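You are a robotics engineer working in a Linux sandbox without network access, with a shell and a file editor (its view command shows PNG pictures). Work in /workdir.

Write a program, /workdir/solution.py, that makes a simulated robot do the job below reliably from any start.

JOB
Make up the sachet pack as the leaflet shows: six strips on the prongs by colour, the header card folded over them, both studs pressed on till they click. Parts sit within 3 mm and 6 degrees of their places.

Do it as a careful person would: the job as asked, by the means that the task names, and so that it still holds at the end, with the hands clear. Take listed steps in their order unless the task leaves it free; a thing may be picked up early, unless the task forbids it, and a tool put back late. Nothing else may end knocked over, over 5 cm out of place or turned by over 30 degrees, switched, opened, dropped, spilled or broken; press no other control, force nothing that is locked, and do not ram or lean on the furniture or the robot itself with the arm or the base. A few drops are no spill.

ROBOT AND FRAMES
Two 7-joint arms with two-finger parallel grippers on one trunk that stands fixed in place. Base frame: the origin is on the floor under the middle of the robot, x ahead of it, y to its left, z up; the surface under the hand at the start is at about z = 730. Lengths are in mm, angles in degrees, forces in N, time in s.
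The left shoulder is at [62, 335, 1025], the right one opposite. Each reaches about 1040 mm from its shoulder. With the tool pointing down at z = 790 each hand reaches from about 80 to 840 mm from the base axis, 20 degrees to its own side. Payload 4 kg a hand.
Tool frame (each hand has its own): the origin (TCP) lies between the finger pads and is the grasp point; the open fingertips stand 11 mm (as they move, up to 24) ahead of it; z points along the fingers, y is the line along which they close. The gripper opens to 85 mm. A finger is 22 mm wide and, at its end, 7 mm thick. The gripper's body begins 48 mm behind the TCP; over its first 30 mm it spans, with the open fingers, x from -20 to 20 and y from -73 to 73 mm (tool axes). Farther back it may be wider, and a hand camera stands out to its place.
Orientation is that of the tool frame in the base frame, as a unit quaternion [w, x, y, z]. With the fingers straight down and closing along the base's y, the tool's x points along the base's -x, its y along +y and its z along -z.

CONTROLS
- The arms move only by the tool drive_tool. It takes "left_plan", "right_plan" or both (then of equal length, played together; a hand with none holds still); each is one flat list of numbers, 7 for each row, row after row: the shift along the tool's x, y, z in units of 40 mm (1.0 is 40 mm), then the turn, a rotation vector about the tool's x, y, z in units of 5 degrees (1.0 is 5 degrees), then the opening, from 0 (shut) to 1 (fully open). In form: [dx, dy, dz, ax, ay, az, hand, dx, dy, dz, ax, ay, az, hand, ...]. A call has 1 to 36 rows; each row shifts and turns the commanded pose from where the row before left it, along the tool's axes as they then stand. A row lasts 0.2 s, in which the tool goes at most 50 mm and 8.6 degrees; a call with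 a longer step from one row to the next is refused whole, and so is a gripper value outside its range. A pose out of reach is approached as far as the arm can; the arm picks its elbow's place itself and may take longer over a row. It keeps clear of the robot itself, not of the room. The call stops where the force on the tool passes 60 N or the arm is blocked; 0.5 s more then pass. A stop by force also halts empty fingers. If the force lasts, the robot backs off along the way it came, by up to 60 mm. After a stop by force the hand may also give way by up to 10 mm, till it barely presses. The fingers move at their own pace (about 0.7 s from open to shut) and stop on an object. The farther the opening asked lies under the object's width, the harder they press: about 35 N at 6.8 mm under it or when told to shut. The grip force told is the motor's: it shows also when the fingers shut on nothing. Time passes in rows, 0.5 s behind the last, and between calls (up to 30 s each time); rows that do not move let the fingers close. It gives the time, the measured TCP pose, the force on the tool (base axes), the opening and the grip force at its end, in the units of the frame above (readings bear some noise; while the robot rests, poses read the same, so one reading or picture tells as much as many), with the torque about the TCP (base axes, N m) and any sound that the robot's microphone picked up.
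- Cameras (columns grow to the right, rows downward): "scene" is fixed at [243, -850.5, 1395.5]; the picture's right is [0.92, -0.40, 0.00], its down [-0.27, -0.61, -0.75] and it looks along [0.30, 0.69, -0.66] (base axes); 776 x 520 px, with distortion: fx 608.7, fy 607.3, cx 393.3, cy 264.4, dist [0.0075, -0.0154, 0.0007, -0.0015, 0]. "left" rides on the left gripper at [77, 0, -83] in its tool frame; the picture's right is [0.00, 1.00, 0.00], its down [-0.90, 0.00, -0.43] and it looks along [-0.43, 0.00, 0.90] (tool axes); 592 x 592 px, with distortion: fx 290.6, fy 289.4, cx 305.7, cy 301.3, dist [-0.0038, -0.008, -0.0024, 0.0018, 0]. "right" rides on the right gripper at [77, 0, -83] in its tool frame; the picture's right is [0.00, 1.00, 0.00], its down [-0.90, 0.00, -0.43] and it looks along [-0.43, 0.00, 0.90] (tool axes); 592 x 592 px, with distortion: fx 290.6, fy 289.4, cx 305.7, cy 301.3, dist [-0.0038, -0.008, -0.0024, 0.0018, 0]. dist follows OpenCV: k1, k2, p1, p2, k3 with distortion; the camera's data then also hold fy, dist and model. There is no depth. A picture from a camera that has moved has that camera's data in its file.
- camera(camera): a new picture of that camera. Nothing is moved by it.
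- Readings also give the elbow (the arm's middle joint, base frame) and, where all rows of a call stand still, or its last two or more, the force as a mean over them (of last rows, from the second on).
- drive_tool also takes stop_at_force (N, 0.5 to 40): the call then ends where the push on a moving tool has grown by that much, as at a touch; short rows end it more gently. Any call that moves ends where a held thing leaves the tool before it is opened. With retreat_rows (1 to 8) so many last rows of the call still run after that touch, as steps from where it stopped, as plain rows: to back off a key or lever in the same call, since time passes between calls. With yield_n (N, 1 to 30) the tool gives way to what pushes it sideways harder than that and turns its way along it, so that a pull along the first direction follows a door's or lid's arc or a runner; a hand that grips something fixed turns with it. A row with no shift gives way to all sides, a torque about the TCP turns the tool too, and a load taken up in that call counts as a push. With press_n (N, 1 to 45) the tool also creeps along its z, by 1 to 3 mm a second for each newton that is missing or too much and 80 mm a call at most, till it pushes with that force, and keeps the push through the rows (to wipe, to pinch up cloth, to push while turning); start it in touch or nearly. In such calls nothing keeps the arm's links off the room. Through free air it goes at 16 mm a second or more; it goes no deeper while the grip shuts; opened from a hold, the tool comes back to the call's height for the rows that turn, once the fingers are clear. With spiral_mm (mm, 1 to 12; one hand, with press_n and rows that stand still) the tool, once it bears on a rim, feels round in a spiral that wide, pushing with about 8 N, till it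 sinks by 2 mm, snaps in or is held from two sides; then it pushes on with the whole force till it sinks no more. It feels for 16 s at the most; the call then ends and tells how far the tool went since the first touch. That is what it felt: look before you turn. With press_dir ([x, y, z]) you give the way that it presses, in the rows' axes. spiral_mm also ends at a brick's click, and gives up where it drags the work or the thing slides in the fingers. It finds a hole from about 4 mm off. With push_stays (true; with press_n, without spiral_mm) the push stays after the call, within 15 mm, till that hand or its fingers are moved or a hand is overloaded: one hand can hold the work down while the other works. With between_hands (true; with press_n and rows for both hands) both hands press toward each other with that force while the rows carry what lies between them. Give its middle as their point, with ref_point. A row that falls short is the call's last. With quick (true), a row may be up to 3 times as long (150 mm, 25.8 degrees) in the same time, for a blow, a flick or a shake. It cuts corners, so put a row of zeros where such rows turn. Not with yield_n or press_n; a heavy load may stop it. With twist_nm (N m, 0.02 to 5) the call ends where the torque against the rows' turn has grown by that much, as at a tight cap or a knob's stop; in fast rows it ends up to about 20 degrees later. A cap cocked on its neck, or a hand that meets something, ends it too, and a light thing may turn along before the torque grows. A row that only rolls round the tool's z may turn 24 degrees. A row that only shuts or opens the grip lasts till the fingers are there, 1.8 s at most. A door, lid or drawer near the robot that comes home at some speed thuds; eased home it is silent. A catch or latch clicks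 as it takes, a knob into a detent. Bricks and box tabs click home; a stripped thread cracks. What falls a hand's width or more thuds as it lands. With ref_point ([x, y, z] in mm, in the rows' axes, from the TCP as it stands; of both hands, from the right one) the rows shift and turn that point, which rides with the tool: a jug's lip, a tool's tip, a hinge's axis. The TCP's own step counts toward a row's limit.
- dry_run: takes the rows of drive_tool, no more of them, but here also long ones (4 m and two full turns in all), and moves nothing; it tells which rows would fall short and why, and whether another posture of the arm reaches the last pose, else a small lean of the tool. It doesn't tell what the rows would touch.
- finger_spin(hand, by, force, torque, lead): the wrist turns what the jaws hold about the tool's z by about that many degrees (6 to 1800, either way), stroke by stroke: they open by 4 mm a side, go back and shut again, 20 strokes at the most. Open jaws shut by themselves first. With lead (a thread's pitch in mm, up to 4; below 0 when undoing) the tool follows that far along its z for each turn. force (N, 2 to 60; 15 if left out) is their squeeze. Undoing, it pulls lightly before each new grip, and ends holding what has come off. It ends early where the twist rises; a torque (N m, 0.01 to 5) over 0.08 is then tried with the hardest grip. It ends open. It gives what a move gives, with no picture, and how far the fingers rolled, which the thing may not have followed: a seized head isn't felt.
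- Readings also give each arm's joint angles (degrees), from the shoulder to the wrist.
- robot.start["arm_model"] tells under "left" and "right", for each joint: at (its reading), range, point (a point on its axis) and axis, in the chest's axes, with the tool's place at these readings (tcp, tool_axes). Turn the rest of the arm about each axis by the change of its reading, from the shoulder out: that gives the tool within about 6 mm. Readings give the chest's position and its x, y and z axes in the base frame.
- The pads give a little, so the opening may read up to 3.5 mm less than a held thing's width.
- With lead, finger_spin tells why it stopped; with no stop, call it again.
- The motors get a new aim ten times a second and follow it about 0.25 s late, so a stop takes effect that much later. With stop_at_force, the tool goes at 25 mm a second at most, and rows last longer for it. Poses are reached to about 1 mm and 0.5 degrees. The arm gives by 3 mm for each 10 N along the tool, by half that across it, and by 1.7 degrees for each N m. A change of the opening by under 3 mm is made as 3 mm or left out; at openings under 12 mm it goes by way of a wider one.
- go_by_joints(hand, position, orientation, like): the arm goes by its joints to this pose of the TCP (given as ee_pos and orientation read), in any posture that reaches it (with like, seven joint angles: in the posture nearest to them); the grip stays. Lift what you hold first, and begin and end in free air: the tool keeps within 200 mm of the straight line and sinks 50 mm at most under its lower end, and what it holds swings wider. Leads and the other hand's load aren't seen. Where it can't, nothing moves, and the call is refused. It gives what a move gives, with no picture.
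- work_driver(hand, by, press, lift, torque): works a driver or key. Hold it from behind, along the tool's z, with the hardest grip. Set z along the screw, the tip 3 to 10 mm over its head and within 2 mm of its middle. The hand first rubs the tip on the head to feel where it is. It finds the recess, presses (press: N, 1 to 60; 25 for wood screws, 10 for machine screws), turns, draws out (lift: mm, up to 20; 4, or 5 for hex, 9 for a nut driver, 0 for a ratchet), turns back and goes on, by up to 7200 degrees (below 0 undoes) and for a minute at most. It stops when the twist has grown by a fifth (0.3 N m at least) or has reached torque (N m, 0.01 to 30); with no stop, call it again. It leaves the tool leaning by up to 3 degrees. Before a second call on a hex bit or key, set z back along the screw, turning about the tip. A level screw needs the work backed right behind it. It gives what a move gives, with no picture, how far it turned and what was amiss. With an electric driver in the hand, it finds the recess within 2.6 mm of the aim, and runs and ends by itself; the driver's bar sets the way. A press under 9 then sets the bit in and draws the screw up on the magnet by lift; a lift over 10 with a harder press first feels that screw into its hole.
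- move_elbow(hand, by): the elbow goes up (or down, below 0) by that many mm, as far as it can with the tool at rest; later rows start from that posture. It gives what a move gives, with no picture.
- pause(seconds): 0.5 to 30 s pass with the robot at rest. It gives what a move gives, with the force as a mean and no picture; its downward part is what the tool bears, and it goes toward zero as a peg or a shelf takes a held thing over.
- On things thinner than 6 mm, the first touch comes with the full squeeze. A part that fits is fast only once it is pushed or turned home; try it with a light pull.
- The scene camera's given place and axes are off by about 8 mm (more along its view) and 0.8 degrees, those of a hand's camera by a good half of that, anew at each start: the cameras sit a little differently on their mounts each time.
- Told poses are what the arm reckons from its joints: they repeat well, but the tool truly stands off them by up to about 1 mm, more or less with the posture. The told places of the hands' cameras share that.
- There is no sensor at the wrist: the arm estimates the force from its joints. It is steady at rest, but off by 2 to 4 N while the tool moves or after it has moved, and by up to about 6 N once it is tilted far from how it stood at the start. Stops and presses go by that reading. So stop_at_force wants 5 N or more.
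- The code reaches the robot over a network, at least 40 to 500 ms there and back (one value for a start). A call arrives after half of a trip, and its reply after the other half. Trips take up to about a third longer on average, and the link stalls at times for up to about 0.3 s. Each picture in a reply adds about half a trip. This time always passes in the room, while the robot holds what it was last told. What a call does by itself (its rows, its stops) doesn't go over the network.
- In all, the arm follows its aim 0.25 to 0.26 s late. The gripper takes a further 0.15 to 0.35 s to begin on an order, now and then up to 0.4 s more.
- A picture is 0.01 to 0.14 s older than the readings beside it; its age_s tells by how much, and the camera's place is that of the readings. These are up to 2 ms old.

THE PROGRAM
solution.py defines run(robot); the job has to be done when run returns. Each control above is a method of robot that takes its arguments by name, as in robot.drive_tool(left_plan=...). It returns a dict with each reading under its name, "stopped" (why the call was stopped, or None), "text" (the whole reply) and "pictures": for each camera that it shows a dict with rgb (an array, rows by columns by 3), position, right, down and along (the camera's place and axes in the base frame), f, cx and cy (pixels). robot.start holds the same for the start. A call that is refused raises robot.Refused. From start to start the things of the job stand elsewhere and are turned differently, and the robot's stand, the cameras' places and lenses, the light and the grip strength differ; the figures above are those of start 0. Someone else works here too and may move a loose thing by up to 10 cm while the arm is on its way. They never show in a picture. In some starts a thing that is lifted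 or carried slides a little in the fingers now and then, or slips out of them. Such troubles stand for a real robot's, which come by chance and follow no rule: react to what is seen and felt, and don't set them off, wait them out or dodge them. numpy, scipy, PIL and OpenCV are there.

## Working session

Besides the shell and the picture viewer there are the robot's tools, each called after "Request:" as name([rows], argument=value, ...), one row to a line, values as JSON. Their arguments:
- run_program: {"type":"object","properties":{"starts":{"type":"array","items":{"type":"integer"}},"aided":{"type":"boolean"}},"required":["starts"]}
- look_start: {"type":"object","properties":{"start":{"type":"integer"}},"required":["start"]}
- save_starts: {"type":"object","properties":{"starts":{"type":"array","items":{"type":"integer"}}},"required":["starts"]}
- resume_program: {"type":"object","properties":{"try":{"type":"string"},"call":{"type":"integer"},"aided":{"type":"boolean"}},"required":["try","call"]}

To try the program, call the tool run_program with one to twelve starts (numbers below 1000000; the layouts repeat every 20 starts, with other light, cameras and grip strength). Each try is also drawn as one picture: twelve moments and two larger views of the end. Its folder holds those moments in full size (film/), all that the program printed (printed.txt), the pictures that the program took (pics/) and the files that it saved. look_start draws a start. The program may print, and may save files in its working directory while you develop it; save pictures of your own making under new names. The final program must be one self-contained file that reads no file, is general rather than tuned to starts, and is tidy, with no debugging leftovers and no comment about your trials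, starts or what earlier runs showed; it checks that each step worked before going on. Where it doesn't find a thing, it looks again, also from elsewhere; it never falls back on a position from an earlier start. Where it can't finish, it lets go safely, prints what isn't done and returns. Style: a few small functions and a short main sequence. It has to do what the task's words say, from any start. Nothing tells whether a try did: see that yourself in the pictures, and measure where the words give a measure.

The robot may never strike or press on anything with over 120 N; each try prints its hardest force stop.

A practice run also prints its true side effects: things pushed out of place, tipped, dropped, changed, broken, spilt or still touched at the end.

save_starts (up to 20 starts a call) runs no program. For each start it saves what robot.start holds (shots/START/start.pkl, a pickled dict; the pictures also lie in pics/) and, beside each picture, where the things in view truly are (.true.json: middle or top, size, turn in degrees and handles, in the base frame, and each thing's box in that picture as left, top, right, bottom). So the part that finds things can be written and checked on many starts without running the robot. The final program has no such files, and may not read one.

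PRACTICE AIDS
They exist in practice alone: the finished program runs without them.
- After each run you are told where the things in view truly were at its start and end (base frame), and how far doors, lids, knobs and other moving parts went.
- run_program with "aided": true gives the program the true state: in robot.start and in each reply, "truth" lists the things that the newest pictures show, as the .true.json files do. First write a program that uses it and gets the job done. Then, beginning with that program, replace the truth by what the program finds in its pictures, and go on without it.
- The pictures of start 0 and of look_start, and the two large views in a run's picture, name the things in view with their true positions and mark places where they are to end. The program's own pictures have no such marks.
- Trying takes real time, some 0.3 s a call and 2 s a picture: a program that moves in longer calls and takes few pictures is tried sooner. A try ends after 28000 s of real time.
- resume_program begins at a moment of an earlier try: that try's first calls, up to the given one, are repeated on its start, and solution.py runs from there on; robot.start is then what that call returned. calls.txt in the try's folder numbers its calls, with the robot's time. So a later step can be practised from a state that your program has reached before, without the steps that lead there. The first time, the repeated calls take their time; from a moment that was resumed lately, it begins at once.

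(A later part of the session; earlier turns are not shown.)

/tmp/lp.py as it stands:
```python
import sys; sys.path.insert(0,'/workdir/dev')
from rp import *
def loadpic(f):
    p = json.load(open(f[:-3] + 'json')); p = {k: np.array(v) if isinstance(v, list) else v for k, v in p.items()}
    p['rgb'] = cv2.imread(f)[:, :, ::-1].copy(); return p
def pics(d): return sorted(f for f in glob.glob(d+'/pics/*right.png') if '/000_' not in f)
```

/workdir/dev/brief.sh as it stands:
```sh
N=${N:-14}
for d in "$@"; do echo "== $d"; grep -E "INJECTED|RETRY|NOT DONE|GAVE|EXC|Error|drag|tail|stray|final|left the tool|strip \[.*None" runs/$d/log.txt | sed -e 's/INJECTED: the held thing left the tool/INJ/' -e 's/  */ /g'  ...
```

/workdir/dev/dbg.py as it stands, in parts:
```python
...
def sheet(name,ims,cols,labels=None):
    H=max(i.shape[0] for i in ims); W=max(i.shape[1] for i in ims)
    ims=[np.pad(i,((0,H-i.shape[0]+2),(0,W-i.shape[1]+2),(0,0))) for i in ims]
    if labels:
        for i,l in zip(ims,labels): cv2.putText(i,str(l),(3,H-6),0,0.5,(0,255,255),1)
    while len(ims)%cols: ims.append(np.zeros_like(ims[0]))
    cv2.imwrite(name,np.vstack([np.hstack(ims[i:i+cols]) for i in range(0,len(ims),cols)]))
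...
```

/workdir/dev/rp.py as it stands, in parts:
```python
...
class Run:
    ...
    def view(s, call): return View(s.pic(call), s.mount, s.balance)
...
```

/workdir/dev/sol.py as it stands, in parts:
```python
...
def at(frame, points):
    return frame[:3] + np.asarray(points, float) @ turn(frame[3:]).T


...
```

Request:
run_program(starts=[509,536,500,511,445,464,439,314,515,430])

```text
start 509: the program ran to its end; ended at 581 s after 440 calls; force stops 0; side effects: none; picture: runs/050_start509/film.png
truly, at the start (base frame, mm): pepper strip middle [450.0, -105.0, 754.0], turned -90.0 degrees; pepper strip middle [450.0, -423.0, 754.0], turned -90.0 degrees; turmeric strip middle [450.0, -37.0, 754.0], turned -90.0 degrees; turmeric strip middle [450.0, -491.0, 754.0], turned -90.0 degrees; chilli strip middle [450.0, 31.0, 754.0], turned -90.0 degrees; chilli strip middle [450.0, -355.0, 754.0], turned -90.0 degrees; fastener stud middle [527.0, -80.0, 746.0], turned 92.0 degrees; fastener stud middle [555.0, -364.0, 746.0], turned -128.0 degrees; second sachet of the first chilli strip middle [402.0, 31.0, 754.0], turned to 0.0 degrees (shut -60.0, open 60.0); third sachet of the first chilli strip middle [362.0, 31.0, 754.0], turned to -0.0 degrees (shut -60.0, open 60.0); second sachet of the first turmeric strip middle [402.0, -37.0, 754.0], turned to 0.0 degrees (shut -60.0, open 60.0); third sachet of the first turmeric strip middle [362.0, -37.0, 754.0], turned to -0.0 degrees (shut -60.0, open 60.0); last sachet of the first chilli strip middle [322.0, 31.0, 754.0], turned to 0.0 degrees (shut -60.0, open 60.0); header card middle [476.0, -230.0, 764.0], turned -90.0 degrees; second sachet of the first pepper strip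 middle [402.0, -105.0, 754.0], turned to 0.0 degrees (shut -60.0, open 60.0); last sachet of the first turmeric strip middle [322.0, -37.0, 754.0], turned to 0.0 degrees (shut -60.0, open 60.0)
truly, at the end (base frame, mm): pepper strip middle [461.0, -206.0, 757.0], turned -90.0 degrees; pepper strip middle [460.0, -257.0, 757.0], turned -90.0 degrees; turmeric strip middle [462.0, -206.0, 761.0], turned -90.0 degrees; turmeric strip middle [460.0, -257.0, 761.0], turned -90.0 degrees; chilli strip middle [460.0, -205.0, 765.0], turned -90.0 degrees; chilli strip middle [460.0, -257.0, 765.0], turned -90.0 degrees; fastener stud middle [481.0, -205.0, 776.0], turned 92.0 degrees; fastener stud middle [481.0, -257.0, 776.0], turned -127.0 degrees; second sachet of the other chilli strip middle [412.0, -257.0, 765.0], turned to 0.0 degrees (shut -60.0, open 60.0); header card front middle [476.0, -231.0, 769.0], turned to 89.5 degrees (shut 90.0, open 0.0); second sachet of the first chilli strip middle [412.0, -206.0, 765.0], turned to 0.0 degrees (shut -60.0, open 60.0); second sachet of the other turmeric strip middle [412.0, -258.0, 761.0], turned to 0.0 degrees (shut -60.0, open 60.0); third sachet of the other chilli strip middle [372.0, -257.0, 765.0], turned to -0.0 degrees (shut -60.0, open 60.0); second sachet of the first turmeric strip middle [414.0, -206.0, 761.0], turned to 0.0 degrees (shut -60.0, open 60.0); second sachet of the other pepper strip middle [412.0, -257.0, 757.0], turned to 0.0 degrees (shut -60.0, open 60.0); third sachet of the first chilli strip middle [372.0, -206.0, 765.0], turned to -0.0 degrees (shut -60.0, open 60.0)
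truly, parts that move: second sachet of the first chilli strip turns from -60 (shut) to 60 (open) degrees: 0 at the start, -8.3 to 56.8 on the way, 0 at the end; third sachet of the first chilli strip turns from -60 (shut) to 60 (open) degrees: -0 at the start, -10.9 to 16 on the way, -0 at the end; second sachet of the first turmeric strip turns from -60 (shut) to 60 (open) degrees: 0 at the start, -7 to 57.6 on the way, 0 at the end; third sachet of the first turmeric strip turns from -60 (shut) to 60 (open) degrees: -0 at the start, -9.1 to 16 on the way, -0 at the end; last sachet of the first chilli strip turns from -60 (shut) to 60 (open) degrees: 0 at the start, 0 to 3.2 on the way, 0 at the end; second sachet of the first pepper strip turns from -60 (shut) to 60 (open) degrees: 0 at the start, -3.5 to 59.1 on the way, 0 at the end; last sachet of the first turmeric strip turns from -60 (shut) to 60 (open) degrees: 0 at the start, 0 to 3.4 on the way, 0 at the end; kitchen scale tare button slides from 0 (shut) to 2 (open) mm: -0 at the start, -0 to -0 on the way, -0 at the end
retries 7 injected 0

start 536: the program ran to its end; ended at 364 s after 277 calls; force stops 0; side effects: none; picture: runs/050_start536/film.png
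truly, at the start (base frame, mm): pepper strip middle [450.0, -105.0, 754.0], turned -90.0 degrees; pepper strip middle [450.0, -423.0, 754.0], turned -90.0 degrees; turmeric strip middle [450.0, -37.0, 754.0], turned -90.0 degrees; turmeric strip middle [450.0, -491.0, 754.0], turned -90.0 degrees; chilli strip middle [450.0, 31.0, 754.0], turned -90.0 degrees; chilli strip middle [450.0, -355.0, 754.0], turned -90.0 degrees; fastener stud middle [575.0, -98.0, 746.0], turned 125.0 degrees; fastener stud middle [567.0, -307.0, 746.0], turned -130.0 degrees; second sachet of the first chilli strip middle [402.0, 31.0, 754.0], turned to 0.0 degrees (shut -60.0, open 60.0); header card middle [476.0, -230.0, 764.0], turned -90.0 degrees; header card spine middle [501.0, -230.0, 755.0], turned to -0.0 degrees (shut 90.0, open 0.0); header card front middle [526.0, -230.0, 755.0], turned to -0.0 degrees (shut 90.0, open 0.0); third sachet of the first chilli strip middle [362.0, 31.0, 754.0], turned to -0.0 degrees (shut -60.0, open 60.0); kitchen scale tare button middle [564.0, 395.0, 779.0], slid to -0.0 (shut 0.0, open 2.0); second sachet of the other chilli strip middle [402.0, -355.0, 754.0], turned to 0.0 degrees (shut -60.0, open 60.0); second sachet of the first turmeric strip middle [402.0, -37.0, 754.0], turned to 0.0 degrees (shut -60.0, open 60.0)
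truly, at the end (base frame, mm): pepper strip middle [460.0, -204.0, 757.0], turned -90.0 degrees; pepper strip middle [461.0, -256.0, 757.0], turned -89.0 degrees; turmeric strip middle [461.0, -204.0, 761.0], turned -90.0 degrees; turmeric strip middle [460.0, -256.0, 761.0], turned -90.0 degrees; chilli strip middle [461.0, -204.0, 765.0], turned -90.0 degrees; chilli strip middle [461.0, -256.0, 765.0], turned -90.0 degrees; fastener stud middle [480.0, -204.0, 776.0], turned 125.0 degrees; fastener stud middle [480.0, -256.0, 776.0], turned -129.0 degrees; second sachet of the other chilli strip middle [412.0, -256.0, 765.0], turned to 0.0 degrees (shut -60.0, open 60.0); header card front middle [476.0, -230.0, 769.0], turned to 87.2 degrees (shut 90.0, open 0.0); second sachet of the first chilli strip middle [413.0, -204.0, 765.0], turned to 0.0 degrees (shut -60.0, open 60.0); second sachet of the other turmeric strip middle [412.0, -256.0, 761.0], turned to 0.0 degrees (shut -60.0, open 60.0); third sachet of the other chilli strip middle [372.0, -256.0, 765.0], turned to -0.0 degrees (shut -60.0, open 60.0); second sachet of the first turmeric strip middle [413.0, -204.0, 761.0], turned to 0.0 degrees (shut -60.0, open 60.0); second sachet of the other pepper strip middle [413.0, -256.0, 757.0], turned to 0.0 degrees (shut -60.0, open 60.0); third sachet of the first chilli strip middle [373.0, -204.0, 765.0], turned to -0.0 degrees (shut -60.0, open 60.0)
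truly, parts that move: second sachet of the first chilli strip turns from -60 (shut) to 60 (open) degrees: 0 at the start, -8 to 59 on the way, 0 at the end; header card spine turns from 90 (shut) to 0 (open) degrees: -0 at the start, -0 to 97.5 on the way, 91.8 at the end; header card front turns from 90 (shut) to 0 (open) degrees: -0 at the start, -0 to 94.7 on the way, 87.2 at the end; third sachet of the first chilli strip turns from -60 (shut) to 60 (open) degrees: -0 at the start, -9.4 to 16.7 on the way, -0 at the end; kitchen scale tare button slides from 0 (shut) to 2 (open) mm: -0 at the start, -0 to -0 on the way, -0 at the end; second sachet of the other chilli strip turns from -60 (shut) to 60 (open) degrees: 0 at the start, -0.7 to 57.3 on the way, 0 at the end; second sachet of the first turmeric strip turns from -60 (shut) to 60 (open) degrees: 0 at the start, -7.8 to 57.6 on the way, 0 at the end; third sachet of the other chilli strip turns from -60 (shut) to 60 (open) degrees: -0 at the start, -9.9 to 15.9 on the way, -0 at the end
retries 0 injected 0

start 500: the program ran to its end; ended at 423 s after 275 calls; force stops 0; side effects: none; picture: runs/050_start500/film.png
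truly, at the start (base frame, mm): pepper strip middle [500.0, -155.0, 754.0], turned -90.0 degrees; pepper strip middle [500.0, -473.0, 754.0], turned -90.0 degrees; turmeric strip middle [500.0, -87.0, 754.0], turned -90.0 degrees; turmeric strip middle [500.0, -541.0, 754.0], turned -90.0 degrees; chilli strip middle [500.0, -19.0, 754.0], turned -90.0 degrees; chilli strip middle [500.0, -405.0, 754.0], turned -90.0 degrees; fastener stud middle [554.0, -124.0, 746.0], turned 31.0 degrees; fastener stud middle [552.0, -434.0, 746.0], turned -39.0 degrees; last sachet of the first chilli strip middle [372.0, -19.0, 754.0], turned to 0.0 degrees (shut -60.0, open 60.0); third sachet of the first chilli strip middle [412.0, -19.0, 754.0], turned to -0.0 degrees (shut -60.0, open 60.0); header card middle [526.0, -280.0, 764.0], turned -90.0 degrees; second sachet of the first chilli strip middle [452.0, -19.0, 754.0], turned to 0.0 degrees (shut -60.0, open 60.0); second sachet of the other chilli strip middle [452.0, -405.0, 754.0], turned to 0.0 degrees (shut -60.0, open 60.0); third sachet of the other chilli strip middle [412.0, -405.0, 754.0], turned to -0.0 degrees (shut -60.0, open 60.0); sachet pack work board middle [455.0, -280.0, 744.0], turned -90.0 degrees; header card spine middle [551.0, -280.0, 755.0], turned to -0.0 degrees (shut 90.0, open 0.0)
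truly, at the end (base frame, mm): pepper strip middle [510.0, -255.0, 757.0], turned -89.0 degrees; pepper strip middle [511.0, -307.0, 757.0], turned -89.0 degrees; turmeric strip middle [511.0, -255.0, 761.0], turned -90.0 degrees; turmeric strip middle [511.0, -307.0, 761.0], turned -89.0 degrees; chilli strip middle [510.0, -255.0, 765.0], turned -90.0 degrees; chilli strip middle [510.0, -307.0, 765.0], turned -90.0 degrees; fastener stud middle [530.0, -255.0, 776.0], turned 32.0 degrees; fastener stud middle [530.0, -307.0, 776.0], turned -38.0 degrees; third sachet of the first chilli strip middle [422.0, -255.0, 765.0], turned to -0.0 degrees (shut -60.0, open 60.0); second sachet of the first chilli strip middle [462.0, -255.0, 765.0], turned to 0.0 degrees (shut -60.0, open 60.0); last sachet of the first chilli strip middle [382.0, -255.0, 765.0], turned to 0.0 degrees (shut -60.0, open 60.0); third sachet of the first turmeric strip middle [423.0, -256.0, 761.0], turned to -0.0 degrees (shut -60.0, open 60.0); third sachet of the other chilli strip middle [422.0, -307.0, 765.0], turned to -0.0 degrees (shut -60.0, open 60.0); second sachet of the first turmeric strip middle [463.0, -255.0, 761.0], turned to 0.0 degrees (shut -60.0, open 60.0); second sachet of the other chilli strip middle [462.0, -307.0, 765.0], turned to 0.0 degrees (shut -60.0, open 60.0); last sachet of the first turmeric strip middle [383.0, -256.0, 761.0], turned to 0.0 degrees (shut -60.0, open 60.0)
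truly, parts that move: last sachet of the first chilli strip turns from -60 (shut) to 60 (open) degrees: 0 at the start, 0 to 3.3 on the way, 0 at the end; third sachet of the first chilli strip turns from -60 (shut) to 60 (open) degrees: -0 at the start, -9.5 to 16.1 on the way, -0 at the end; second sachet of the first chilli strip turns from -60 (shut) to 60 (open) degrees: 0 at the start, -6.9 to 58 on the way, 0 at the end; second sachet of the other chilli strip turns from -60 (shut) to 60 (open) degrees: 0 at the start, -1.1 to 57.1 on the way, 0 at the end; third sachet of the other chilli strip turns from -60 (shut) to 60 (open) degrees: -0 at the start, -9.7 to 15.9 on the way, -0 at the end; header card spine turns from 90 (shut) to 0 (open) degrees: -0 at the start, -0 to 97.5 on the way, 89.4 at the end; last sachet of the other chilli strip turns from -60 (shut) to 60 (open) degrees: 0 at the start, 0 to 3.3 on the way, 3.3 at the end; header card front turns from 90 (shut) to 0 (open) degrees: -0 at the start, -0 to 98.4 on the way, 89.7 at the end
retries 0 injected 0

start 511: the program ran to its end; ended at 356 s after 272 calls; force stops 0; side effects: none; picture: runs/050_start511/film.png
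truly, at the start (base frame, mm): pepper strip middle [450.0, -105.0, 754.0], turned -90.0 degrees; pepper strip middle [450.0, -423.0, 754.0], turned -90.0 degrees; turmeric strip middle [450.0, -37.0, 754.0], turned -90.0 degrees; turmeric strip middle [450.0, -491.0, 754.0], turned -90.0 degrees; chilli strip middle [450.0, 31.0, 754.0], turned -90.0 degrees; chilli strip middle [450.0, -355.0, 754.0], turned -90.0 degrees; fastener stud middle [542.0, -61.0, 746.0], turned 45.0 degrees; fastener stud middle [574.0, -246.0, 746.0], turned -155.0 degrees; header card middle [476.0, -230.0, 764.0], turned -90.0 degrees; header card front middle [526.0, -230.0, 755.0], turned to -0.0 degrees (shut 90.0, open 0.0); header card spine middle [501.0, -230.0, 755.0], turned to -0.0 degrees (shut 90.0, open 0.0); second sachet of the other chilli strip middle [402.0, -355.0, 754.0], turned to 0.0 degrees (shut -60.0, open 60.0); second sachet of the other pepper strip middle [402.0, -423.0, 754.0], turned to 0.0 degrees (shut -60.0, open 60.0); sachet pack leaflet middle [738.0, -240.0, 863.0], turned -92.0 degrees; third sachet of the other chilli strip middle [362.0, -355.0, 754.0], turned to -0.0 degrees (shut -60.0, open 60.0); second sachet of the first chilli strip middle [402.0, 31.0, 754.0], turned to 0.0 degrees (shut -60.0, open 60.0)
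truly, at the end (base frame, mm): pepper strip middle [462.0, -203.0, 757.0], turned -90.0 degrees; pepper strip middle [461.0, -254.0, 757.0], turned -91.0 degrees; turmeric strip middle [462.0, -203.0, 761.0], turned -90.0 degrees; turmeric strip middle [461.0, -254.0, 761.0], turned -91.0 degrees; chilli strip middle [461.0, -203.0, 765.0], turned -90.0 degrees; chilli strip middle [461.0, -254.0, 765.0], turned -91.0 degrees; fastener stud middle [480.0, -204.0, 776.0], turned 45.0 degrees; fastener stud middle [480.0, -256.0, 776.0], turned -155.0 degrees; second sachet of the other chilli strip middle [413.0, -254.0, 765.0], turned to 0.0 degrees (shut -60.0, open 60.0); header card front middle [477.0, -230.0, 769.0], turned to 91.6 degrees (shut 90.0, open 0.0); second sachet of the first chilli strip middle [413.0, -202.0, 765.0], turned to 0.0 degrees (shut -60.0, open 60.0); second sachet of the other turmeric strip middle [413.0, -254.0, 761.0], turned to 0.0 degrees (shut -60.0, open 60.0); third sachet of the other chilli strip middle [373.0, -253.0, 765.0], turned to -0.0 degrees (shut -60.0, open 60.0); second sachet of the first turmeric strip middle [413.0, -202.0, 761.0], turned to 0.0 degrees (shut -60.0, open 60.0); second sachet of the other pepper strip middle [413.0, -254.0, 757.0], turned to 0.0 degrees (shut -60.0, open 60.0); third sachet of the first chilli strip middle [373.0, -202.0, 765.0], turned to -0.0 degrees (shut -60.0, open 60.0)
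truly, parts that move: header card front turns from 90 (shut) to 0 (open) degrees: -0 at the start, -0 to 96.9 on the way, 91.6 at the end; header card spine turns from 90 (shut) to 0 (open) degrees: -0 at the start, -0 to 97.5 on the way, 87.4 at the end; second sachet of the other chilli strip turns from -60 (shut) to 60 (open) degrees: 0 at the start, -0.8 to 57.3 on the way, 0 at the end; second sachet of the other pepper strip turns from -60 (shut) to 60 (open) degrees: 0 at the start, -0.2 to 57.9 on the way, 0 at the end; third sachet of the other chilli strip turns from -60 (shut) to 60 (open) degrees: -0 at the start, -9.7 to 15.9 on the way, -0 at the end; second sachet of the first chilli strip turns from -60 (shut) to 60 (open) degrees: 0 at the start, -6.7 to 57.7 on the way, 0 at the end; third sachet of the other pepper strip turns from -60 (shut) to 60 (open) degrees: -0 at the start, -9 to 16.1 on the way, -0 at the end; kitchen scale tare button slides from 0 (shut) to 2 (open) mm: -0 at the start, -0 to -0 on the way, -0 at the end
retries 0 injected 0

start 445: the program ran to its end; ended at 441 s after 278 calls; force stops 0; side effects: none; picture: runs/050_start445/film.png
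truly, at the start (base frame, mm): pepper strip middle [450.0, -55.0, 754.0], turned -90.0 degrees; pepper strip middle [450.0, -373.0, 754.0], turned -90.0 degrees; turmeric strip middle [450.0, 13.0, 754.0], turned -90.0 degrees; turmeric strip middle [450.0, -441.0, 754.0], turned -90.0 degrees; chilli strip middle [450.0, 81.0, 754.0], turned -90.0 degrees; chilli strip middle [450.0, -305.0, 754.0], turned -90.0 degrees; fastener stud middle [577.0, -22.0, 746.0], turned 102.0 degrees; fastener stud middle [495.0, -255.0, 746.0], turned 151.0 degrees; header card middle [476.0, -180.0, 764.0], turned -90.0 degrees; header card spine middle [501.0, -180.0, 755.0], turned to -0.0 degrees (shut 90.0, open 0.0); header card front middle [526.0, -180.0, 755.0], turned to -0.0 degrees (shut 90.0, open 0.0); second sachet of the first chilli strip middle [402.0, 81.0, 754.0], turned to 0.0 degrees (shut -60.0, open 60.0); sachet pack work board middle [405.0, -180.0, 744.0], turned -90.0 degrees; second sachet of the first pepper strip middle [402.0, -55.0, 754.0], turned to 0.0 degrees (shut -60.0, open 60.0); third sachet of the first pepper strip middle [362.0, -55.0, 754.0], turned to -0.0 degrees (shut -60.0, open 60.0); third sachet of the first chilli strip middle [362.0, 81.0, 754.0], turned to -0.0 degrees (shut -60.0, open 60.0)
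truly, at the end (base frame, mm): pepper strip middle [461.0, -153.0, 757.0], turned -90.0 degrees; pepper strip middle [460.0, -205.0, 757.0], turned -90.0 degrees; turmeric strip middle [461.0, -153.0, 761.0], turned -91.0 degrees; turmeric strip middle [460.0, -205.0, 761.0], turned -90.0 degrees; chilli strip middle [460.0, -153.0, 765.0], turned -91.0 degrees; chilli strip middle [460.0, -205.0, 765.0], turned -90.0 degrees; fastener stud middle [480.0, -154.0, 776.0], turned 102.0 degrees; fastener stud middle [480.0, -206.0, 776.0], turned -139.0 degrees; second sachet of the other chilli strip middle [412.0, -205.0, 765.0], turned to 0.0 degrees (shut -60.0, open 60.0); second sachet of the other turmeric strip middle [412.0, -205.0, 761.0], turned to 0.0 degrees (shut -60.0, open 60.0); header card front middle [476.0, -180.0, 769.0], turned to 87.4 degrees (shut 90.0, open 0.0); third sachet of the other chilli strip middle [372.0, -204.0, 765.0], turned to -0.0 degrees (shut -60.0, open 60.0); second sachet of the other pepper strip middle [412.0, -205.0, 757.0], turned to 0.0 degrees (shut -60.0, open 60.0); third sachet of the other turmeric strip middle [372.0, -205.0, 761.0], turned to -0.0 degrees (shut -60.0, open 60.0); second sachet of the first chilli strip middle [412.0, -152.0, 765.0], turned to 0.0 degrees (shut -60.0, open 60.0); third sachet of the other pepper strip middle [372.0, -205.0, 757.0], turned to -0.0 degrees (shut -60.0, open 60.0)
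truly, parts that move: header card spine turns from 90 (shut) to 0 (open) degrees: -0 at the start, -0 to 97.5 on the way, 91.6 at the end; header card front turns from 90 (shut) to 0 (open) degrees: -0 at the start, -0 to 91.1 on the way, 87.4 at the end; second sachet of the first chilli strip turns from -60 (shut) to 60 (open) degrees: 0 at the start, -9.1 to 58 on the way, 0 at the end; second sachet of the first pepper strip turns from -60 (shut) to 60 (open) degrees: 0 at the start, -2.4 to 58.5 on the way, 0 at the end; third sachet of the first pepper strip turns from -60 (shut) to 60 (open) degrees: -0 at the start, -9.6 to 16.5 on the way, -0 at the end; third sachet of the first chilli strip turns from -60 (shut) to 60 (open) degrees: -0 at the start, -10.1 to 16.2 on the way, -0 at the end; second sachet of the other chilli strip turns from -60 (shut) to 60 (open) degrees: 0 at the start, -0.6 to 57.5 on the way, 0 at the end; kitchen scale tare button slides from 0 (shut) to 2 (open) mm: -0 at the start, -0 to -0 on the way, -0 at the end
retries 0 injected 0

start 464: the program ran to its end; ended at 586 s after 339 calls; force stops 0; side effects: none; picture: runs/050_start464/film.png
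truly, at the start (base frame, mm): pepper strip middle [450.0, -55.0, 754.0], turned -90.0 degrees; pepper strip middle [450.0, -373.0, 754.0], turned -90.0 degrees; turmeric strip middle [450.0, 13.0, 754.0], turned -90.0 degrees; turmeric strip middle [450.0, -441.0, 754.0], turned -90.0 degrees; chilli strip middle [450.0, 81.0, 754.0], turned -90.0 degrees; chilli strip middle [450.0, -305.0, 754.0], turned -90.0 degrees; fastener stud middle [530.0, -61.0, 746.0], turned 168.0 degrees; fastener stud middle [563.0, -294.0, 746.0], turned 14.0 degrees; second sachet of the first chilli strip middle [402.0, 81.0, 754.0], turned to 0.0 degrees (shut -60.0, open 60.0); third sachet of the first chilli strip middle [362.0, 81.0, 754.0], turned to -0.0 degrees (shut -60.0, open 60.0); second sachet of the first turmeric strip middle [402.0, 13.0, 754.0], turned to 0.0 degrees (shut -60.0, open 60.0); last sachet of the first chilli strip middle [322.0, 81.0, 754.0], turned to 0.0 degrees (shut -60.0, open 60.0); third sachet of the first turmeric strip middle [362.0, 13.0, 754.0], turned to -0.0 degrees (shut -60.0, open 60.0); header card middle [476.0, -180.0, 764.0], turned -90.0 degrees; kitchen scale tare button middle [564.0, 445.0, 779.0], slid to -0.0 (shut 0.0, open 2.0); second sachet of the other chilli strip middle [402.0, -305.0, 754.0], turned to 0.0 degrees (shut -60.0, open 60.0)
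truly, at the end (base frame, mm): pepper strip middle [460.0, -155.0, 757.0], turned -91.0 degrees; pepper strip middle [461.0, -206.0, 757.0], turned -89.0 degrees; turmeric strip middle [461.0, -155.0, 761.0], turned -90.0 degrees; turmeric strip middle [460.0, -207.0, 761.0], turned -90.0 degrees; chilli strip middle [460.0, -155.0, 765.0], turned -90.0 degrees; chilli strip middle [460.0, -206.0, 765.0], turned -90.0 degrees; fastener stud middle [480.0, -155.0, 776.0], turned 179.0 degrees; fastener stud middle [480.0, -207.0, 776.0], turned 14.0 degrees; second sachet of the other chilli strip middle [412.0, -206.0, 765.0], turned to 0.0 degrees (shut -60.0, open 60.0); second sachet of the other turmeric strip middle [412.0, -206.0, 761.0], turned to 0.0 degrees (shut -60.0, open 60.0); header card front middle [476.0, -181.0, 769.0], turned to 89.3 degrees (shut 90.0, open 0.0); third sachet of the other chilli strip middle [372.0, -206.0, 765.0], turned to -0.0 degrees (shut -60.0, open 60.0); second sachet of the other pepper strip middle [413.0, -207.0, 757.0], turned to 0.0 degrees (shut -60.0, open 60.0); third sachet of the other turmeric strip middle [372.0, -206.0, 761.0], turned to -0.0 degrees (shut -60.0, open 60.0); second sachet of the first chilli strip middle [412.0, -155.0, 765.0], turned to 0.0 degrees (shut -60.0, open 60.0); third sachet of the other pepper strip middle [373.0, -208.0, 757.0], turned to -0.0 degrees (shut -60.0, open 60.0)
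truly, parts that move: second sachet of the first chilli strip turns from -60 (shut) to 60 (open) degrees: 0 at the start, -7.5 to 57.9 on the way, 0 at the end; third sachet of the first chilli strip turns from -60 (shut) to 60 (open) degrees: -0 at the start, -9.4 to 16.1 on the way, -0 at the end; second sachet of the first turmeric strip turns from -60 (shut) to 60 (open) degrees: 0 at the start, -7.2 to 57.1 on the way, 0 at the end; last sachet of the first chilli strip turns from -60 (shut) to 60 (open) degrees: 0 at the start, 0 to 3.4 on the way, 3.4 at the end; third sachet of the first turmeric strip turns from -60 (shut) to 60 (open) degrees: -0 at the start, -9.8 to 16 on the way, -0 at the end; kitchen scale tare button slides from 0 (shut) to 2 (open) mm: -0 at the start, -0 to -0 on the way, -0 at the end; second sachet of the other chilli strip turns from -60 (shut) to 60 (open) degrees: 0 at the start, -0.8 to 58.3 on the way, 0 at the end; third sachet of the other chilli strip turns from -60 (shut) to 60 (open) degrees: -0 at the start, -9.8 to 16.3 on the way, -0 at the end
retries 4 injected 0

start 439: the program ran to its end; ended at 428 s after 284 calls; force stops 0; side effects: none; picture: runs/050_start439/film.png
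truly, at the start (base frame, mm): pepper strip middle [450.0, -205.0, 754.0], turned -90.0 degrees; pepper strip middle [450.0, -523.0, 754.0], turned -90.0 degrees; turmeric strip middle [450.0, -137.0, 754.0], turned -90.0 degrees; turmeric strip middle [450.0, -591.0, 754.0], turned -90.0 degrees; chilli strip middle [450.0, -69.0, 754.0], turned -90.0 degrees; chilli strip middle [450.0, -455.0, 754.0], turned -90.0 degrees; fastener stud middle [545.0, -206.0, 746.0], turned -152.0 degrees; fastener stud middle [574.0, -493.0, 746.0], turned -165.0 degrees; second sachet of the first chilli strip middle [402.0, -69.0, 754.0], turned to 0.0 degrees (shut -60.0, open 60.0); third sachet of the first chilli strip middle [362.0, -69.0, 754.0], turned to -0.0 degrees (shut -60.0, open 60.0); last sachet of the first chilli strip middle [322.0, -69.0, 754.0], turned to 0.0 degrees (shut -60.0, open 60.0); second sachet of the first turmeric strip middle [402.0, -137.0, 754.0], turned to 0.0 degrees (shut -60.0, open 60.0); second sachet of the other turmeric strip middle [402.0, -591.0, 754.0], turned to 0.0 degrees (shut -60.0, open 60.0); third sachet of the first turmeric strip middle [362.0, -137.0, 754.0], turned to -0.0 degrees (shut -60.0, open 60.0); second sachet of the other pepper strip middle [402.0, -523.0, 754.0], turned to 0.0 degrees (shut -60.0, open 60.0); third sachet of the other turmeric strip middle [362.0, -591.0, 754.0], turned to -0.0 degrees (shut -60.0, open 60.0)
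truly, at the end (base frame, mm): pepper strip middle [460.0, -304.0, 757.0], turned -90.0 degrees; pepper strip middle [461.0, -356.0, 757.0], turned -91.0 degrees; turmeric strip middle [461.0, -304.0, 761.0], turned -90.0 degrees; turmeric strip middle [460.0, -356.0, 761.0], turned -91.0 degrees; chilli strip middle [461.0, -304.0, 765.0], turned -90.0 degrees; chilli strip middle [461.0, -356.0, 765.0], turned -90.0 degrees; fastener stud middle [480.0, -304.0, 776.0], turned -152.0 degrees; fastener stud middle [480.0, -356.0, 776.0], turned -165.0 degrees; second sachet of the first chilli strip middle [413.0, -304.0, 765.0], turned to 0.0 degrees (shut -60.0, open 60.0); second sachet of the first turmeric strip middle [413.0, -304.0, 761.0], turned to 0.0 degrees (shut -60.0, open 60.0); third sachet of the first chilli strip middle [373.0, -304.0, 765.0], turned to -0.0 degrees (shut -60.0, open 60.0); header card front middle [475.0, -330.0, 769.0], turned to 87.5 degrees (shut 90.0, open 0.0); second sachet of the first pepper strip middle [412.0, -304.0, 757.0], turned to 0.0 degrees (shut -60.0, open 60.0); third sachet of the first turmeric strip middle [373.0, -304.0, 761.0], turned to -0.0 degrees (shut -60.0, open 60.0); third sachet of the first pepper strip middle [372.0, -304.0, 757.0], turned to -0.0 degrees (shut -60.0, open 60.0); second sachet of the other chilli strip middle [413.0, -355.0, 765.0], turned to 0.0 degrees (shut -60.0, open 60.0)
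truly, parts that move: second sachet of the first chilli strip turns from -60 (shut) to 60 (open) degrees: 0 at the start, -5.5 to 59 on the way, 0 at the end; third sachet of the first chilli strip turns from -60 (shut) to 60 (open) degrees: -0 at the start, -9.1 to 16.7 on the way, -0 at the end; last sachet of the first chilli strip turns from -60 (shut) to 60 (open) degrees: 0 at the start, 0 to 3.4 on the way, 3.3 at the end; second sachet of the first turmeric strip turns from -60 (shut) to 60 (open) degrees: 0 at the start, -4.8 to 58.9 on the way, 0 at the end; second sachet of the other turmeric strip turns from -60 (shut) to 60 (open) degrees: 0 at the start, -0.6 to 57.8 on the way, 0 at the end; third sachet of the first turmeric strip turns from -60 (shut) to 60 (open) degrees: -0 at the start, -9.6 to 16.7 on the way, -0 at the end; second sachet of the other pepper strip turns from -60 (shut) to 60 (open) degrees: 0 at the start, -0.2 to 57.8 on the way, 0 at the end; third sachet of the other turmeric strip turns from -60 (shut) to 60 (open) degrees: -0 at the start, -9.9 to 16.1 on the way, -0 at the end
retries 0 injected 0

start 314: the program ran to its end; ended at 517 s after 290 calls; force stops 0; side effects: none; picture: runs/050_start314/film.png
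truly, at the start (base frame, mm): pepper strip middle [450.0, -105.0, 754.0], turned -90.0 degrees; pepper strip middle [450.0, -423.0, 754.0], turned -90.0 degrees; turmeric strip middle [450.0, -37.0, 754.0], turned -90.0 degrees; turmeric strip middle [450.0, -491.0, 754.0], turned -90.0 degrees; chilli strip middle [450.0, 31.0, 754.0], turned -90.0 degrees; chilli strip middle [450.0, -355.0, 754.0], turned -90.0 degrees; fastener stud middle [553.0, -82.0, 746.0], turned -43.0 degrees; fastener stud middle [570.0, -271.0, 746.0], turned -118.0 degrees; second sachet of the first chilli strip middle [402.0, 31.0, 754.0], turned to 0.0 degrees (shut -60.0, open 60.0); third sachet of the first chilli strip middle [362.0, 31.0, 754.0], turned to -0.0 degrees (shut -60.0, open 60.0); second sachet of the first turmeric strip middle [402.0, -37.0, 754.0], turned to 0.0 degrees (shut -60.0, open 60.0); last sachet of the first chilli strip middle [322.0, 31.0, 754.0], turned to 0.0 degrees (shut -60.0, open 60.0); third sachet of the first turmeric strip middle [362.0, -37.0, 754.0], turned to -0.0 degrees (shut -60.0, open 60.0); second sachet of the other chilli strip middle [402.0, -355.0, 754.0], turned to 0.0 degrees (shut -60.0, open 60.0); header card middle [476.0, -230.0, 764.0], turned -90.0 degrees; second sachet of the first pepper strip middle [402.0, -105.0, 754.0], turned to 0.0 degrees (shut -60.0, open 60.0)
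truly, at the end (base frame, mm): pepper strip middle [460.0, -204.0, 757.0], turned -90.0 degrees; pepper strip middle [460.0, -256.0, 757.0], turned -91.0 degrees; turmeric strip middle [461.0, -204.0, 761.0], turned -90.0 degrees; turmeric strip middle [461.0, -256.0, 761.0], turned -90.0 degrees; chilli strip middle [460.0, -204.0, 765.0], turned -90.0 degrees; chilli strip middle [461.0, -256.0, 765.0], turned -90.0 degrees; fastener stud middle [480.0, -204.0, 776.0], turned -42.0 degrees; fastener stud middle [480.0, -256.0, 776.0], turned -119.0 degrees; second sachet of the other chilli strip middle [413.0, -256.0, 765.0], turned to 0.0 degrees (shut -60.0, open 60.0); header card front middle [476.0, -230.0, 769.0], turned to 87.2 degrees (shut 90.0, open 0.0); second sachet of the first chilli strip middle [412.0, -204.0, 765.0], turned to 0.0 degrees (shut -60.0, open 60.0); second sachet of the other turmeric strip middle [413.0, -256.0, 761.0], turned to 0.0 degrees (shut -60.0, open 60.0); third sachet of the other chilli strip middle [373.0, -256.0, 765.0], turned to -0.0 degrees (shut -60.0, open 60.0); second sachet of the first turmeric strip middle [413.0, -204.0, 761.0], turned to 0.0 degrees (shut -60.0, open 60.0); second sachet of the other pepper strip middle [412.0, -256.0, 757.0], turned to 0.0 degrees (shut -60.0, open 60.0); third sachet of the first chilli strip middle [372.0, -204.0, 765.0], turned to -0.0 degrees (shut -60.0, open 60.0)
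truly, parts that move: second sachet of the first chilli strip turns from -60 (shut) to 60 (open) degrees: 0 at the start, -6.3 to 59 on the way, 0 at the end; third sachet of the first chilli strip turns from -60 (shut) to 60 (open) degrees: -0 at the start, -9.8 to 16.7 on the way, -0 at the end; second sachet of the first turmeric strip turns from -60 (shut) to 60 (open) degrees: 0 at the start, -5.3 to 58.2 on the way, 0 at the end; last sachet of the first chilli strip turns from -60 (shut) to 60 (open) degrees: 0 at the start, 0 to 3.4 on the way, 3.4 at the end; third sachet of the first turmeric strip turns from -60 (shut) to 60 (open) degrees: -0 at the start, -9.3 to 16.3 on the way, -0 at the end; second sachet of the other chilli strip turns from -60 (shut) to 60 (open) degrees: 0 at the start, -0.5 to 57.4 on the way, 0 at the end; second sachet of the first pepper strip turns from -60 (shut) to 60 (open) degrees: 0 at the start, -2.2 to 58.7 on the way, 0 at the end; kitchen scale tare button slides from 0 (shut) to 2 (open) mm: -0 at the start, -0 to -0 on the way, -0 at the end
retries 0 injected 0

start 515: the program ran to its end; ended at 461 s after 336 calls; force stops 0; side effects: none; picture: runs/050_start515/film.png
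truly, at the start (base frame, mm): pepper strip middle [450.0, -105.0, 754.0], turned -90.0 degrees; pepper strip middle [450.0, -423.0, 754.0], turned -90.0 degrees; turmeric strip middle [450.0, -37.0, 754.0], turned -90.0 degrees; turmeric strip middle [450.0, -491.0, 754.0], turned -90.0 degrees; chilli strip middle [450.0, 31.0, 754.0], turned -90.0 degrees; chilli strip middle [450.0, -355.0, 754.0], turned -90.0 degrees; fastener stud middle [542.0, -92.0, 746.0], turned 141.0 degrees; fastener stud middle [576.0, -388.0, 746.0], turned -154.0 degrees; second sachet of the first chilli strip middle [402.0, 31.0, 754.0], turned to 0.0 degrees (shut -60.0, open 60.0); third sachet of the first chilli strip middle [362.0, 31.0, 754.0], turned to -0.0 degrees (shut -60.0, open 60.0); second sachet of the first turmeric strip middle [402.0, -37.0, 754.0], turned to 0.0 degrees (shut -60.0, open 60.0); last sachet of the first chilli strip middle [322.0, 31.0, 754.0], turned to 0.0 degrees (shut -60.0, open 60.0); header card middle [476.0, -230.0, 764.0], turned -90.0 degrees; third sachet of the first turmeric strip middle [362.0, -37.0, 754.0], turned to -0.0 degrees (shut -60.0, open 60.0); header card spine middle [501.0, -230.0, 755.0], turned to -0.0 degrees (shut 90.0, open 0.0); header card front middle [526.0, -230.0, 755.0], turned to -0.0 degrees (shut 90.0, open 0.0)
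truly, at the end (base frame, mm): pepper strip middle [461.0, -204.0, 757.0], turned -90.0 degrees; pepper strip middle [460.0, -256.0, 757.0], turned -90.0 degrees; turmeric strip middle [461.0, -204.0, 761.0], turned -90.0 degrees; turmeric strip middle [462.0, -256.0, 761.0], turned -89.0 degrees; chilli strip middle [462.0, -204.0, 765.0], turned -90.0 degrees; chilli strip middle [462.0, -256.0, 765.0], turned -90.0 degrees; fastener stud middle [480.0, -204.0, 776.0], turned 141.0 degrees; fastener stud middle [480.0, -256.0, 776.0], turned -153.0 degrees; second sachet of the other chilli strip middle [413.0, -256.0, 765.0], turned to 0.0 degrees (shut -60.0, open 60.0); header card front middle [477.0, -230.0, 769.0], turned to 91.2 degrees (shut 90.0, open 0.0); second sachet of the first chilli strip middle [413.0, -204.0, 765.0], turned to 0.0 degrees (shut -60.0, open 60.0); second sachet of the other turmeric strip middle [413.0, -256.0, 761.0], turned to 0.0 degrees (shut -60.0, open 60.0); third sachet of the other chilli strip middle [373.0, -256.0, 765.0], turned to -0.0 degrees (shut -60.0, open 60.0); second sachet of the first turmeric strip middle [413.0, -204.0, 761.0], turned to 0.0 degrees (shut -60.0, open 60.0); second sachet of the other pepper strip middle [412.0, -256.0, 757.0], turned to 0.0 degrees (shut -60.0, open 60.0); third sachet of the first chilli strip middle [373.0, -204.0, 765.0], turned to -0.0 degrees (shut -60.0, open 60.0)
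truly, parts that move: second sachet of the first chilli strip turns from -60 (shut) to 60 (open) degrees: 0 at the start, -6.7 to 58.6 on the way, 0 at the end; third sachet of the first chilli strip turns from -60 (shut) to 60 (open) degrees: -0 at the start, -8.9 to 16.4 on the way, -0 at the end; second sachet of the first turmeric strip turns from -60 (shut) to 60 (open) degrees: 0 at the start, -6.6 to 57.7 on the way, 0 at the end; last sachet of the first chilli strip turns from -60 (shut) to 60 (open) degrees: 0 at the start, 0 to 3.4 on the way, 3.3 at the end; third sachet of the first turmeric strip turns from -60 (shut) to 60 (open) degrees: -0 at the start, -9.3 to 16.1 on the way, -0 at the end; header card spine turns from 90 (shut) to 0 (open) degrees: -0 at the start, -0 to 97.6 on the way, 87.9 at the end; header card front turns from 90 (shut) to 0 (open) degrees: -0 at the start, -0 to 96.9 on the way, 91.2 at the end; kitchen scale tare button slides from 0 (shut) to 2 (open) mm: -0 at the start, -0 to -0 on the way, -0 at the end
retries 5 injected 0

start 430: the program ran to its end; ended at 394 s after 292 calls; force stops 0; side effects: none; picture: runs/050_start430/film.png
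truly, at the start (base frame, mm): pepper strip middle [450.0, -155.0, 754.0], turned -90.0 degrees; pepper strip middle [450.0, -473.0, 754.0], turned -90.0 degrees; turmeric strip middle [450.0, -87.0, 754.0], turned -90.0 degrees; turmeric strip middle [450.0, -541.0, 754.0], turned -90.0 degrees; chilli strip middle [450.0, -19.0, 754.0], turned -90.0 degrees; chilli strip middle [450.0, -405.0, 754.0], turned -90.0 degrees; fastener stud middle [530.0, -180.0, 746.0], turned -90.0 degrees; fastener stud middle [554.0, -407.0, 746.0], turned -61.0 degrees; third sachet of the first chilli strip middle [362.0, -19.0, 754.0], turned to -0.0 degrees (shut -60.0, open 60.0); second sachet of the first chilli strip middle [402.0, -19.0, 754.0], turned to 0.0 degrees (shut -60.0, open 60.0); last sachet of the first chilli strip middle [322.0, -19.0, 754.0], turned to 0.0 degrees (shut -60.0, open 60.0); third sachet of the first turmeric strip middle [362.0, -87.0, 754.0], turned to -0.0 degrees (shut -60.0, open 60.0); second sachet of the first turmeric strip middle [402.0, -87.0, 754.0], turned to 0.0 degrees (shut -60.0, open 60.0); last sachet of the first turmeric strip middle [322.0, -87.0, 754.0], turned to 0.0 degrees (shut -60.0, open 60.0); second sachet of the other turmeric strip middle [402.0, -541.0, 754.0], turned to 0.0 degrees (shut -60.0, open 60.0); second sachet of the other pepper strip middle [402.0, -473.0, 754.0], turned to 0.0 degrees (shut -60.0, open 60.0)
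truly, at the end (base frame, mm): pepper strip middle [460.0, -255.0, 757.0], turned -90.0 degrees; pepper strip middle [460.0, -307.0, 757.0], turned -90.0 degrees; turmeric strip middle [461.0, -255.0, 761.0], turned -90.0 degrees; turmeric strip middle [461.0, -307.0, 761.0], turned -90.0 degrees; chilli strip middle [462.0, -255.0, 765.0], turned -90.0 degrees; chilli strip middle [462.0, -307.0, 765.0], turned -90.0 degrees; fastener stud middle [480.0, -255.0, 776.0], turned -90.0 degrees; fastener stud middle [480.0, -307.0, 776.0], turned -61.0 degrees; second sachet of the first chilli strip middle [413.0, -255.0, 765.0], turned to 0.0 degrees (shut -60.0, open 60.0); header card front middle [476.0, -281.0, 769.0], turned to 88.7 degrees (shut 90.0, open 0.0); second sachet of the first turmeric strip middle [412.0, -255.0, 761.0], turned to 0.0 degrees (shut -60.0, open 60.0); third sachet of the first chilli strip middle [373.0, -255.0, 765.0], turned to -0.0 degrees (shut -60.0, open 60.0); second sachet of the other chilli strip middle [413.0, -307.0, 765.0], turned to 0.0 degrees (shut -60.0, open 60.0); second sachet of the first pepper strip middle [412.0, -255.0, 757.0], turned to 0.0 degrees (shut -60.0, open 60.0); third sachet of the first turmeric strip middle [372.0, -255.0, 761.0], turned to -0.0 degrees (shut -60.0, open 60.0); second sachet of the other turmeric strip middle [412.0, -307.0, 761.0], turned to 0.0 degrees (shut -60.0, open 60.0)
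truly, parts that move: third sachet of the first chilli strip turns from -60 (shut) to 60 (open) degrees: -0 at the start, -9.5 to 16.8 on the way, -0 at the end; second sachet of the first chilli strip turns from -60 (shut) to 60 (open) degrees: 0 at the start, -6.6 to 59.1 on the way, 0 at the end; last sachet of the first chilli strip turns from -60 (shut) to 60 (open) degrees: 0 at the start, 0 to 3.4 on the way, 3.3 at the end; third sachet of the first turmeric strip turns from -60 (shut) to 60 (open) degrees: -0 at the start, -9.5 to 16 on the way, -0 at the end; second sachet of the first turmeric strip turns from -60 (shut) to 60 (open) degrees: 0 at the start, -6.5 to 57.7 on the way, 0 at the end; last sachet of the first turmeric strip turns from -60 (shut) to 60 (open) degrees: 0 at the start, 0 to 3.3 on the way, 0 at the end; second sachet of the other turmeric strip turns from -60 (shut) to 60 (open) degrees: 0 at the start, -1.6 to 58.5 on the way, 0 at the end; second sachet of the other pepper strip turns from -60 (shut) to 60 (open) degrees: 0 at the start, -0.2 to 57.9 on the way, 0 at the end
retries 0 injected 0
```

```bash
cd /workdir && N=30 sh dev/brief.sh 050_start509 050_start464 050_start515; grep -B4 "RETRY" runs/050_start515/log.txt | cut -c1-110 | head -40
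```

```text
== 050_start509
147 *  stopped in row 6 : the held thing left the tool [401, -104, 906]|235 - stud is no longer where it was|249 RETRY no stud was in reach|284 - stud is no longer where it was|299 RETRY no stud was in reach|359 - stud is no longer where it was|380 - second stud was not found|419 final -1.42|427 final -0.54|435 final 0.01
== 050_start464
93 *  stopped in row 6 : the held thing left the tool [396, -93, 907]|99 strip [ 39 138 -4 -5 3 -29] 1 None|102 drag [ 39 138 -4 -5 3 -29] 22 [ 48 159 0 0 0 0]|103 - fingers did not get the strip|111 strip [ 42 143 -4 -1 1 -32] 1 None|114 drag [ 42 143 -4 -1 1 -32] 22 [ 70 159 0 0 0 0]|115 - fingers did not get the strip|123 strip [ 48 141 -5 -2 1 -31] 1 None|126 drag [ 48 141 -5 -2 1 -31] 21 [ 70 159 0 0 0 0]|127 - fingers did not get the strip|325 final -1.94|334 final -0.13
== 050_start515
147 *  stopped in row 10 : the held thing left the tool [373, -203, 906]|153 strip [ 5 71 -13 -0 0 0 ] 1 None|156 drag [ 5 71 -13 -0 0 0 ] 12 [48 86 0 0 0 0]|157 - fingers did not get the strip|173 drag [ 47 85 -13 -0 0 0 ] 12 [70 86 0 0 0 0]|174 - fingers did not get the strip|188 * [] stopped in row 6 : the held thing left the tool [511, -144, 884]|273 - stud is no longer where it was|331 final 0.37
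141 strip [ -6.95 261.45  -1.    -0.1    0.     0.  ] 0.98 [-34.   0.  16.   0.   0.   0.]
145 gripped 30.00 0.99
145 held [ 34.15  -1.01 -16.39  -0.64  -0.01  -0.46] [ 1.09 -0.09 -1.07 -0.17  0.34 -0.18]
147    * ['heard: thud'] stopped in row 10 (right hand): the held thing left the tool; the commanded pose is n
147 RETRY the part slipped out of the fingers
153 strip [  5.22  71.86 -13.    -0.94   0.     0.  ] 1.00 None
156    * [] stopped in row 13 (right hand): the force on the tool changed by as much as was asked; the command
156 drag [  5.22  71.86 -13.    -0.94   0.     0.  ] 12.70 [48. 86.  0.  0.  0.  0.]
157 RETRY the fingers did not get the strip
--
167 strip [ 47.86  85.25 -13.    -0.13   0.     0.  ] 0.99 [-34.   0.  22.   0.   0.   0.]
168    * [] stopped in row 3 (right hand): the force on the tool changed by as much as was asked; the commande
173    * [] stopped in row 13 (right hand): the force on the tool changed by as much as was asked; the command
173 drag [ 47.86  85.25 -13.    -0.13   0.     0.  ] 12.70 [70. 86.  0.  0.  0.  0.]
174 RETRY the fingers did not get the strip
--
183 strip [ 70.69  86.1  -13.     0.32   0.     0.  ] 1.00 [-34.  -0.  22.   0.   0.   0.]
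187 gripped 30.00 0.99
187 held [ 34.24  -0.62 -22.07  -0.11   0.11   0.11] [ 1.33  0.01 -1.55  0.01  0.08  0.03]
188    * [] stopped in row 6 (right hand): the held thing left the tool; the commanded pose is now the measure
188 RETRY the part slipped out of the fingers
--
269   stud [ 100.82 -157.     -4.5 ]
271   stud [  99.79 -156.72   -4.5 ]
271   upright 1.00 0.95
273   stud at 0.22 -0.13
273 RETRY the stud is no longer where it was
```

```bash
cd /workdir && grep -E "stud|calib" runs/050_start509/log.txt | cut -c1-100 | sed 's/  */ /g' | paste -sd'|' | cut -c1-2200; cat > /tmp/a.py <<'E'
import sys; sys.path.insert(0,'/tmp')
from lp import *
r=Run('050_start509'); ims=[]
for c in r.at('stud at')[:6]:
    v=r.view(c); im=np.clip((v.rgb+8)*r.balance-8,0,255).astype(np.uint8)[:,:,::-1]
    ims.append(cv2.resize(im[120:380,190:420],None,fx=1.2,fy=1.2))
sheet('v/a.png',ims,6,r.at('stud at')[:6])
E
python /tmp/a.py
```

```text
24 calibrate 7 0.50 [ 1.66 -0.67 6.65 0.01 -0.12 -0.15] [ 475.51 -231.31 755. 0.02 0. |206 stud [ 78.71 -133.94 -4.5 ]|208 stud [ 50.41 150.18 -4.5 ]|233 stud [ 77.88 -133.74 -4.5 ]|235 RETRY the stud is no longer where it was|240 stud [ 78.2 -133.94 -4.5 ]|242 stud [ 78.27 -134.1 -4.5 ]|249 RETRY no stud was in reach|255 stud [ 51.72 150.17 -4.5 ]|257 stud [ 78.02 -133.8 -4.5 ]|282 stud [ 79.31 -133.01 -4.5 ]|284 RETRY the stud is no longer where it was|289 stud [ 79.27 -133.6 -4.5 ]|299 RETRY no stud was in reach|303 stud [ 79.34 -133.38 -4.5 ]|305 stud [ 50.35 150.49 -4.5 ]|331 stud [ 79.01 -133.31 -4.5 ]|333 stud [ 79. -133.26 -4.5 ]|335 stud at 0.08 0.19|340 held stud [ -1.14 -0.26 -17.49 -0. 0. 0. ] [-0.28 -0.26 0. -0. 0. 0. ] 1.00|355 stud [ 4.27 -25.9 25. ]|357 stud [ 4.55 -25.92 25. ]|357 stud [ 50.9 150.45 -4.5 ]|359 RETRY the stud is no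 longer where it was|366 stud [ 4.29 -26.31 25. ]|368 stud [ 4.27 -26.04 25. ]|368 stud [ 50.71 150.17 -4.5 ]|378 stud [ 5.01 -26.94 25. ]|380 stud [ 51.09 150.38 -4.5 ]|380 RETRY the second stud was not found|388 stud [ 4.8 -26.32 25. ]|388 stud [ 50.99 150.42 -4.5 ]|390 stud [ 50.97 150.7 -4.5 ]|392 stud at 0.10 0.26|397 held stud [ -0.45 -0.27 -17.5 -0. 0. -0. ] [-0.87 -0.27 -0. -0. 0. -0. ] 1.00|438 stud at 0.12 0.33|438 stud at 0.11 0.29
```

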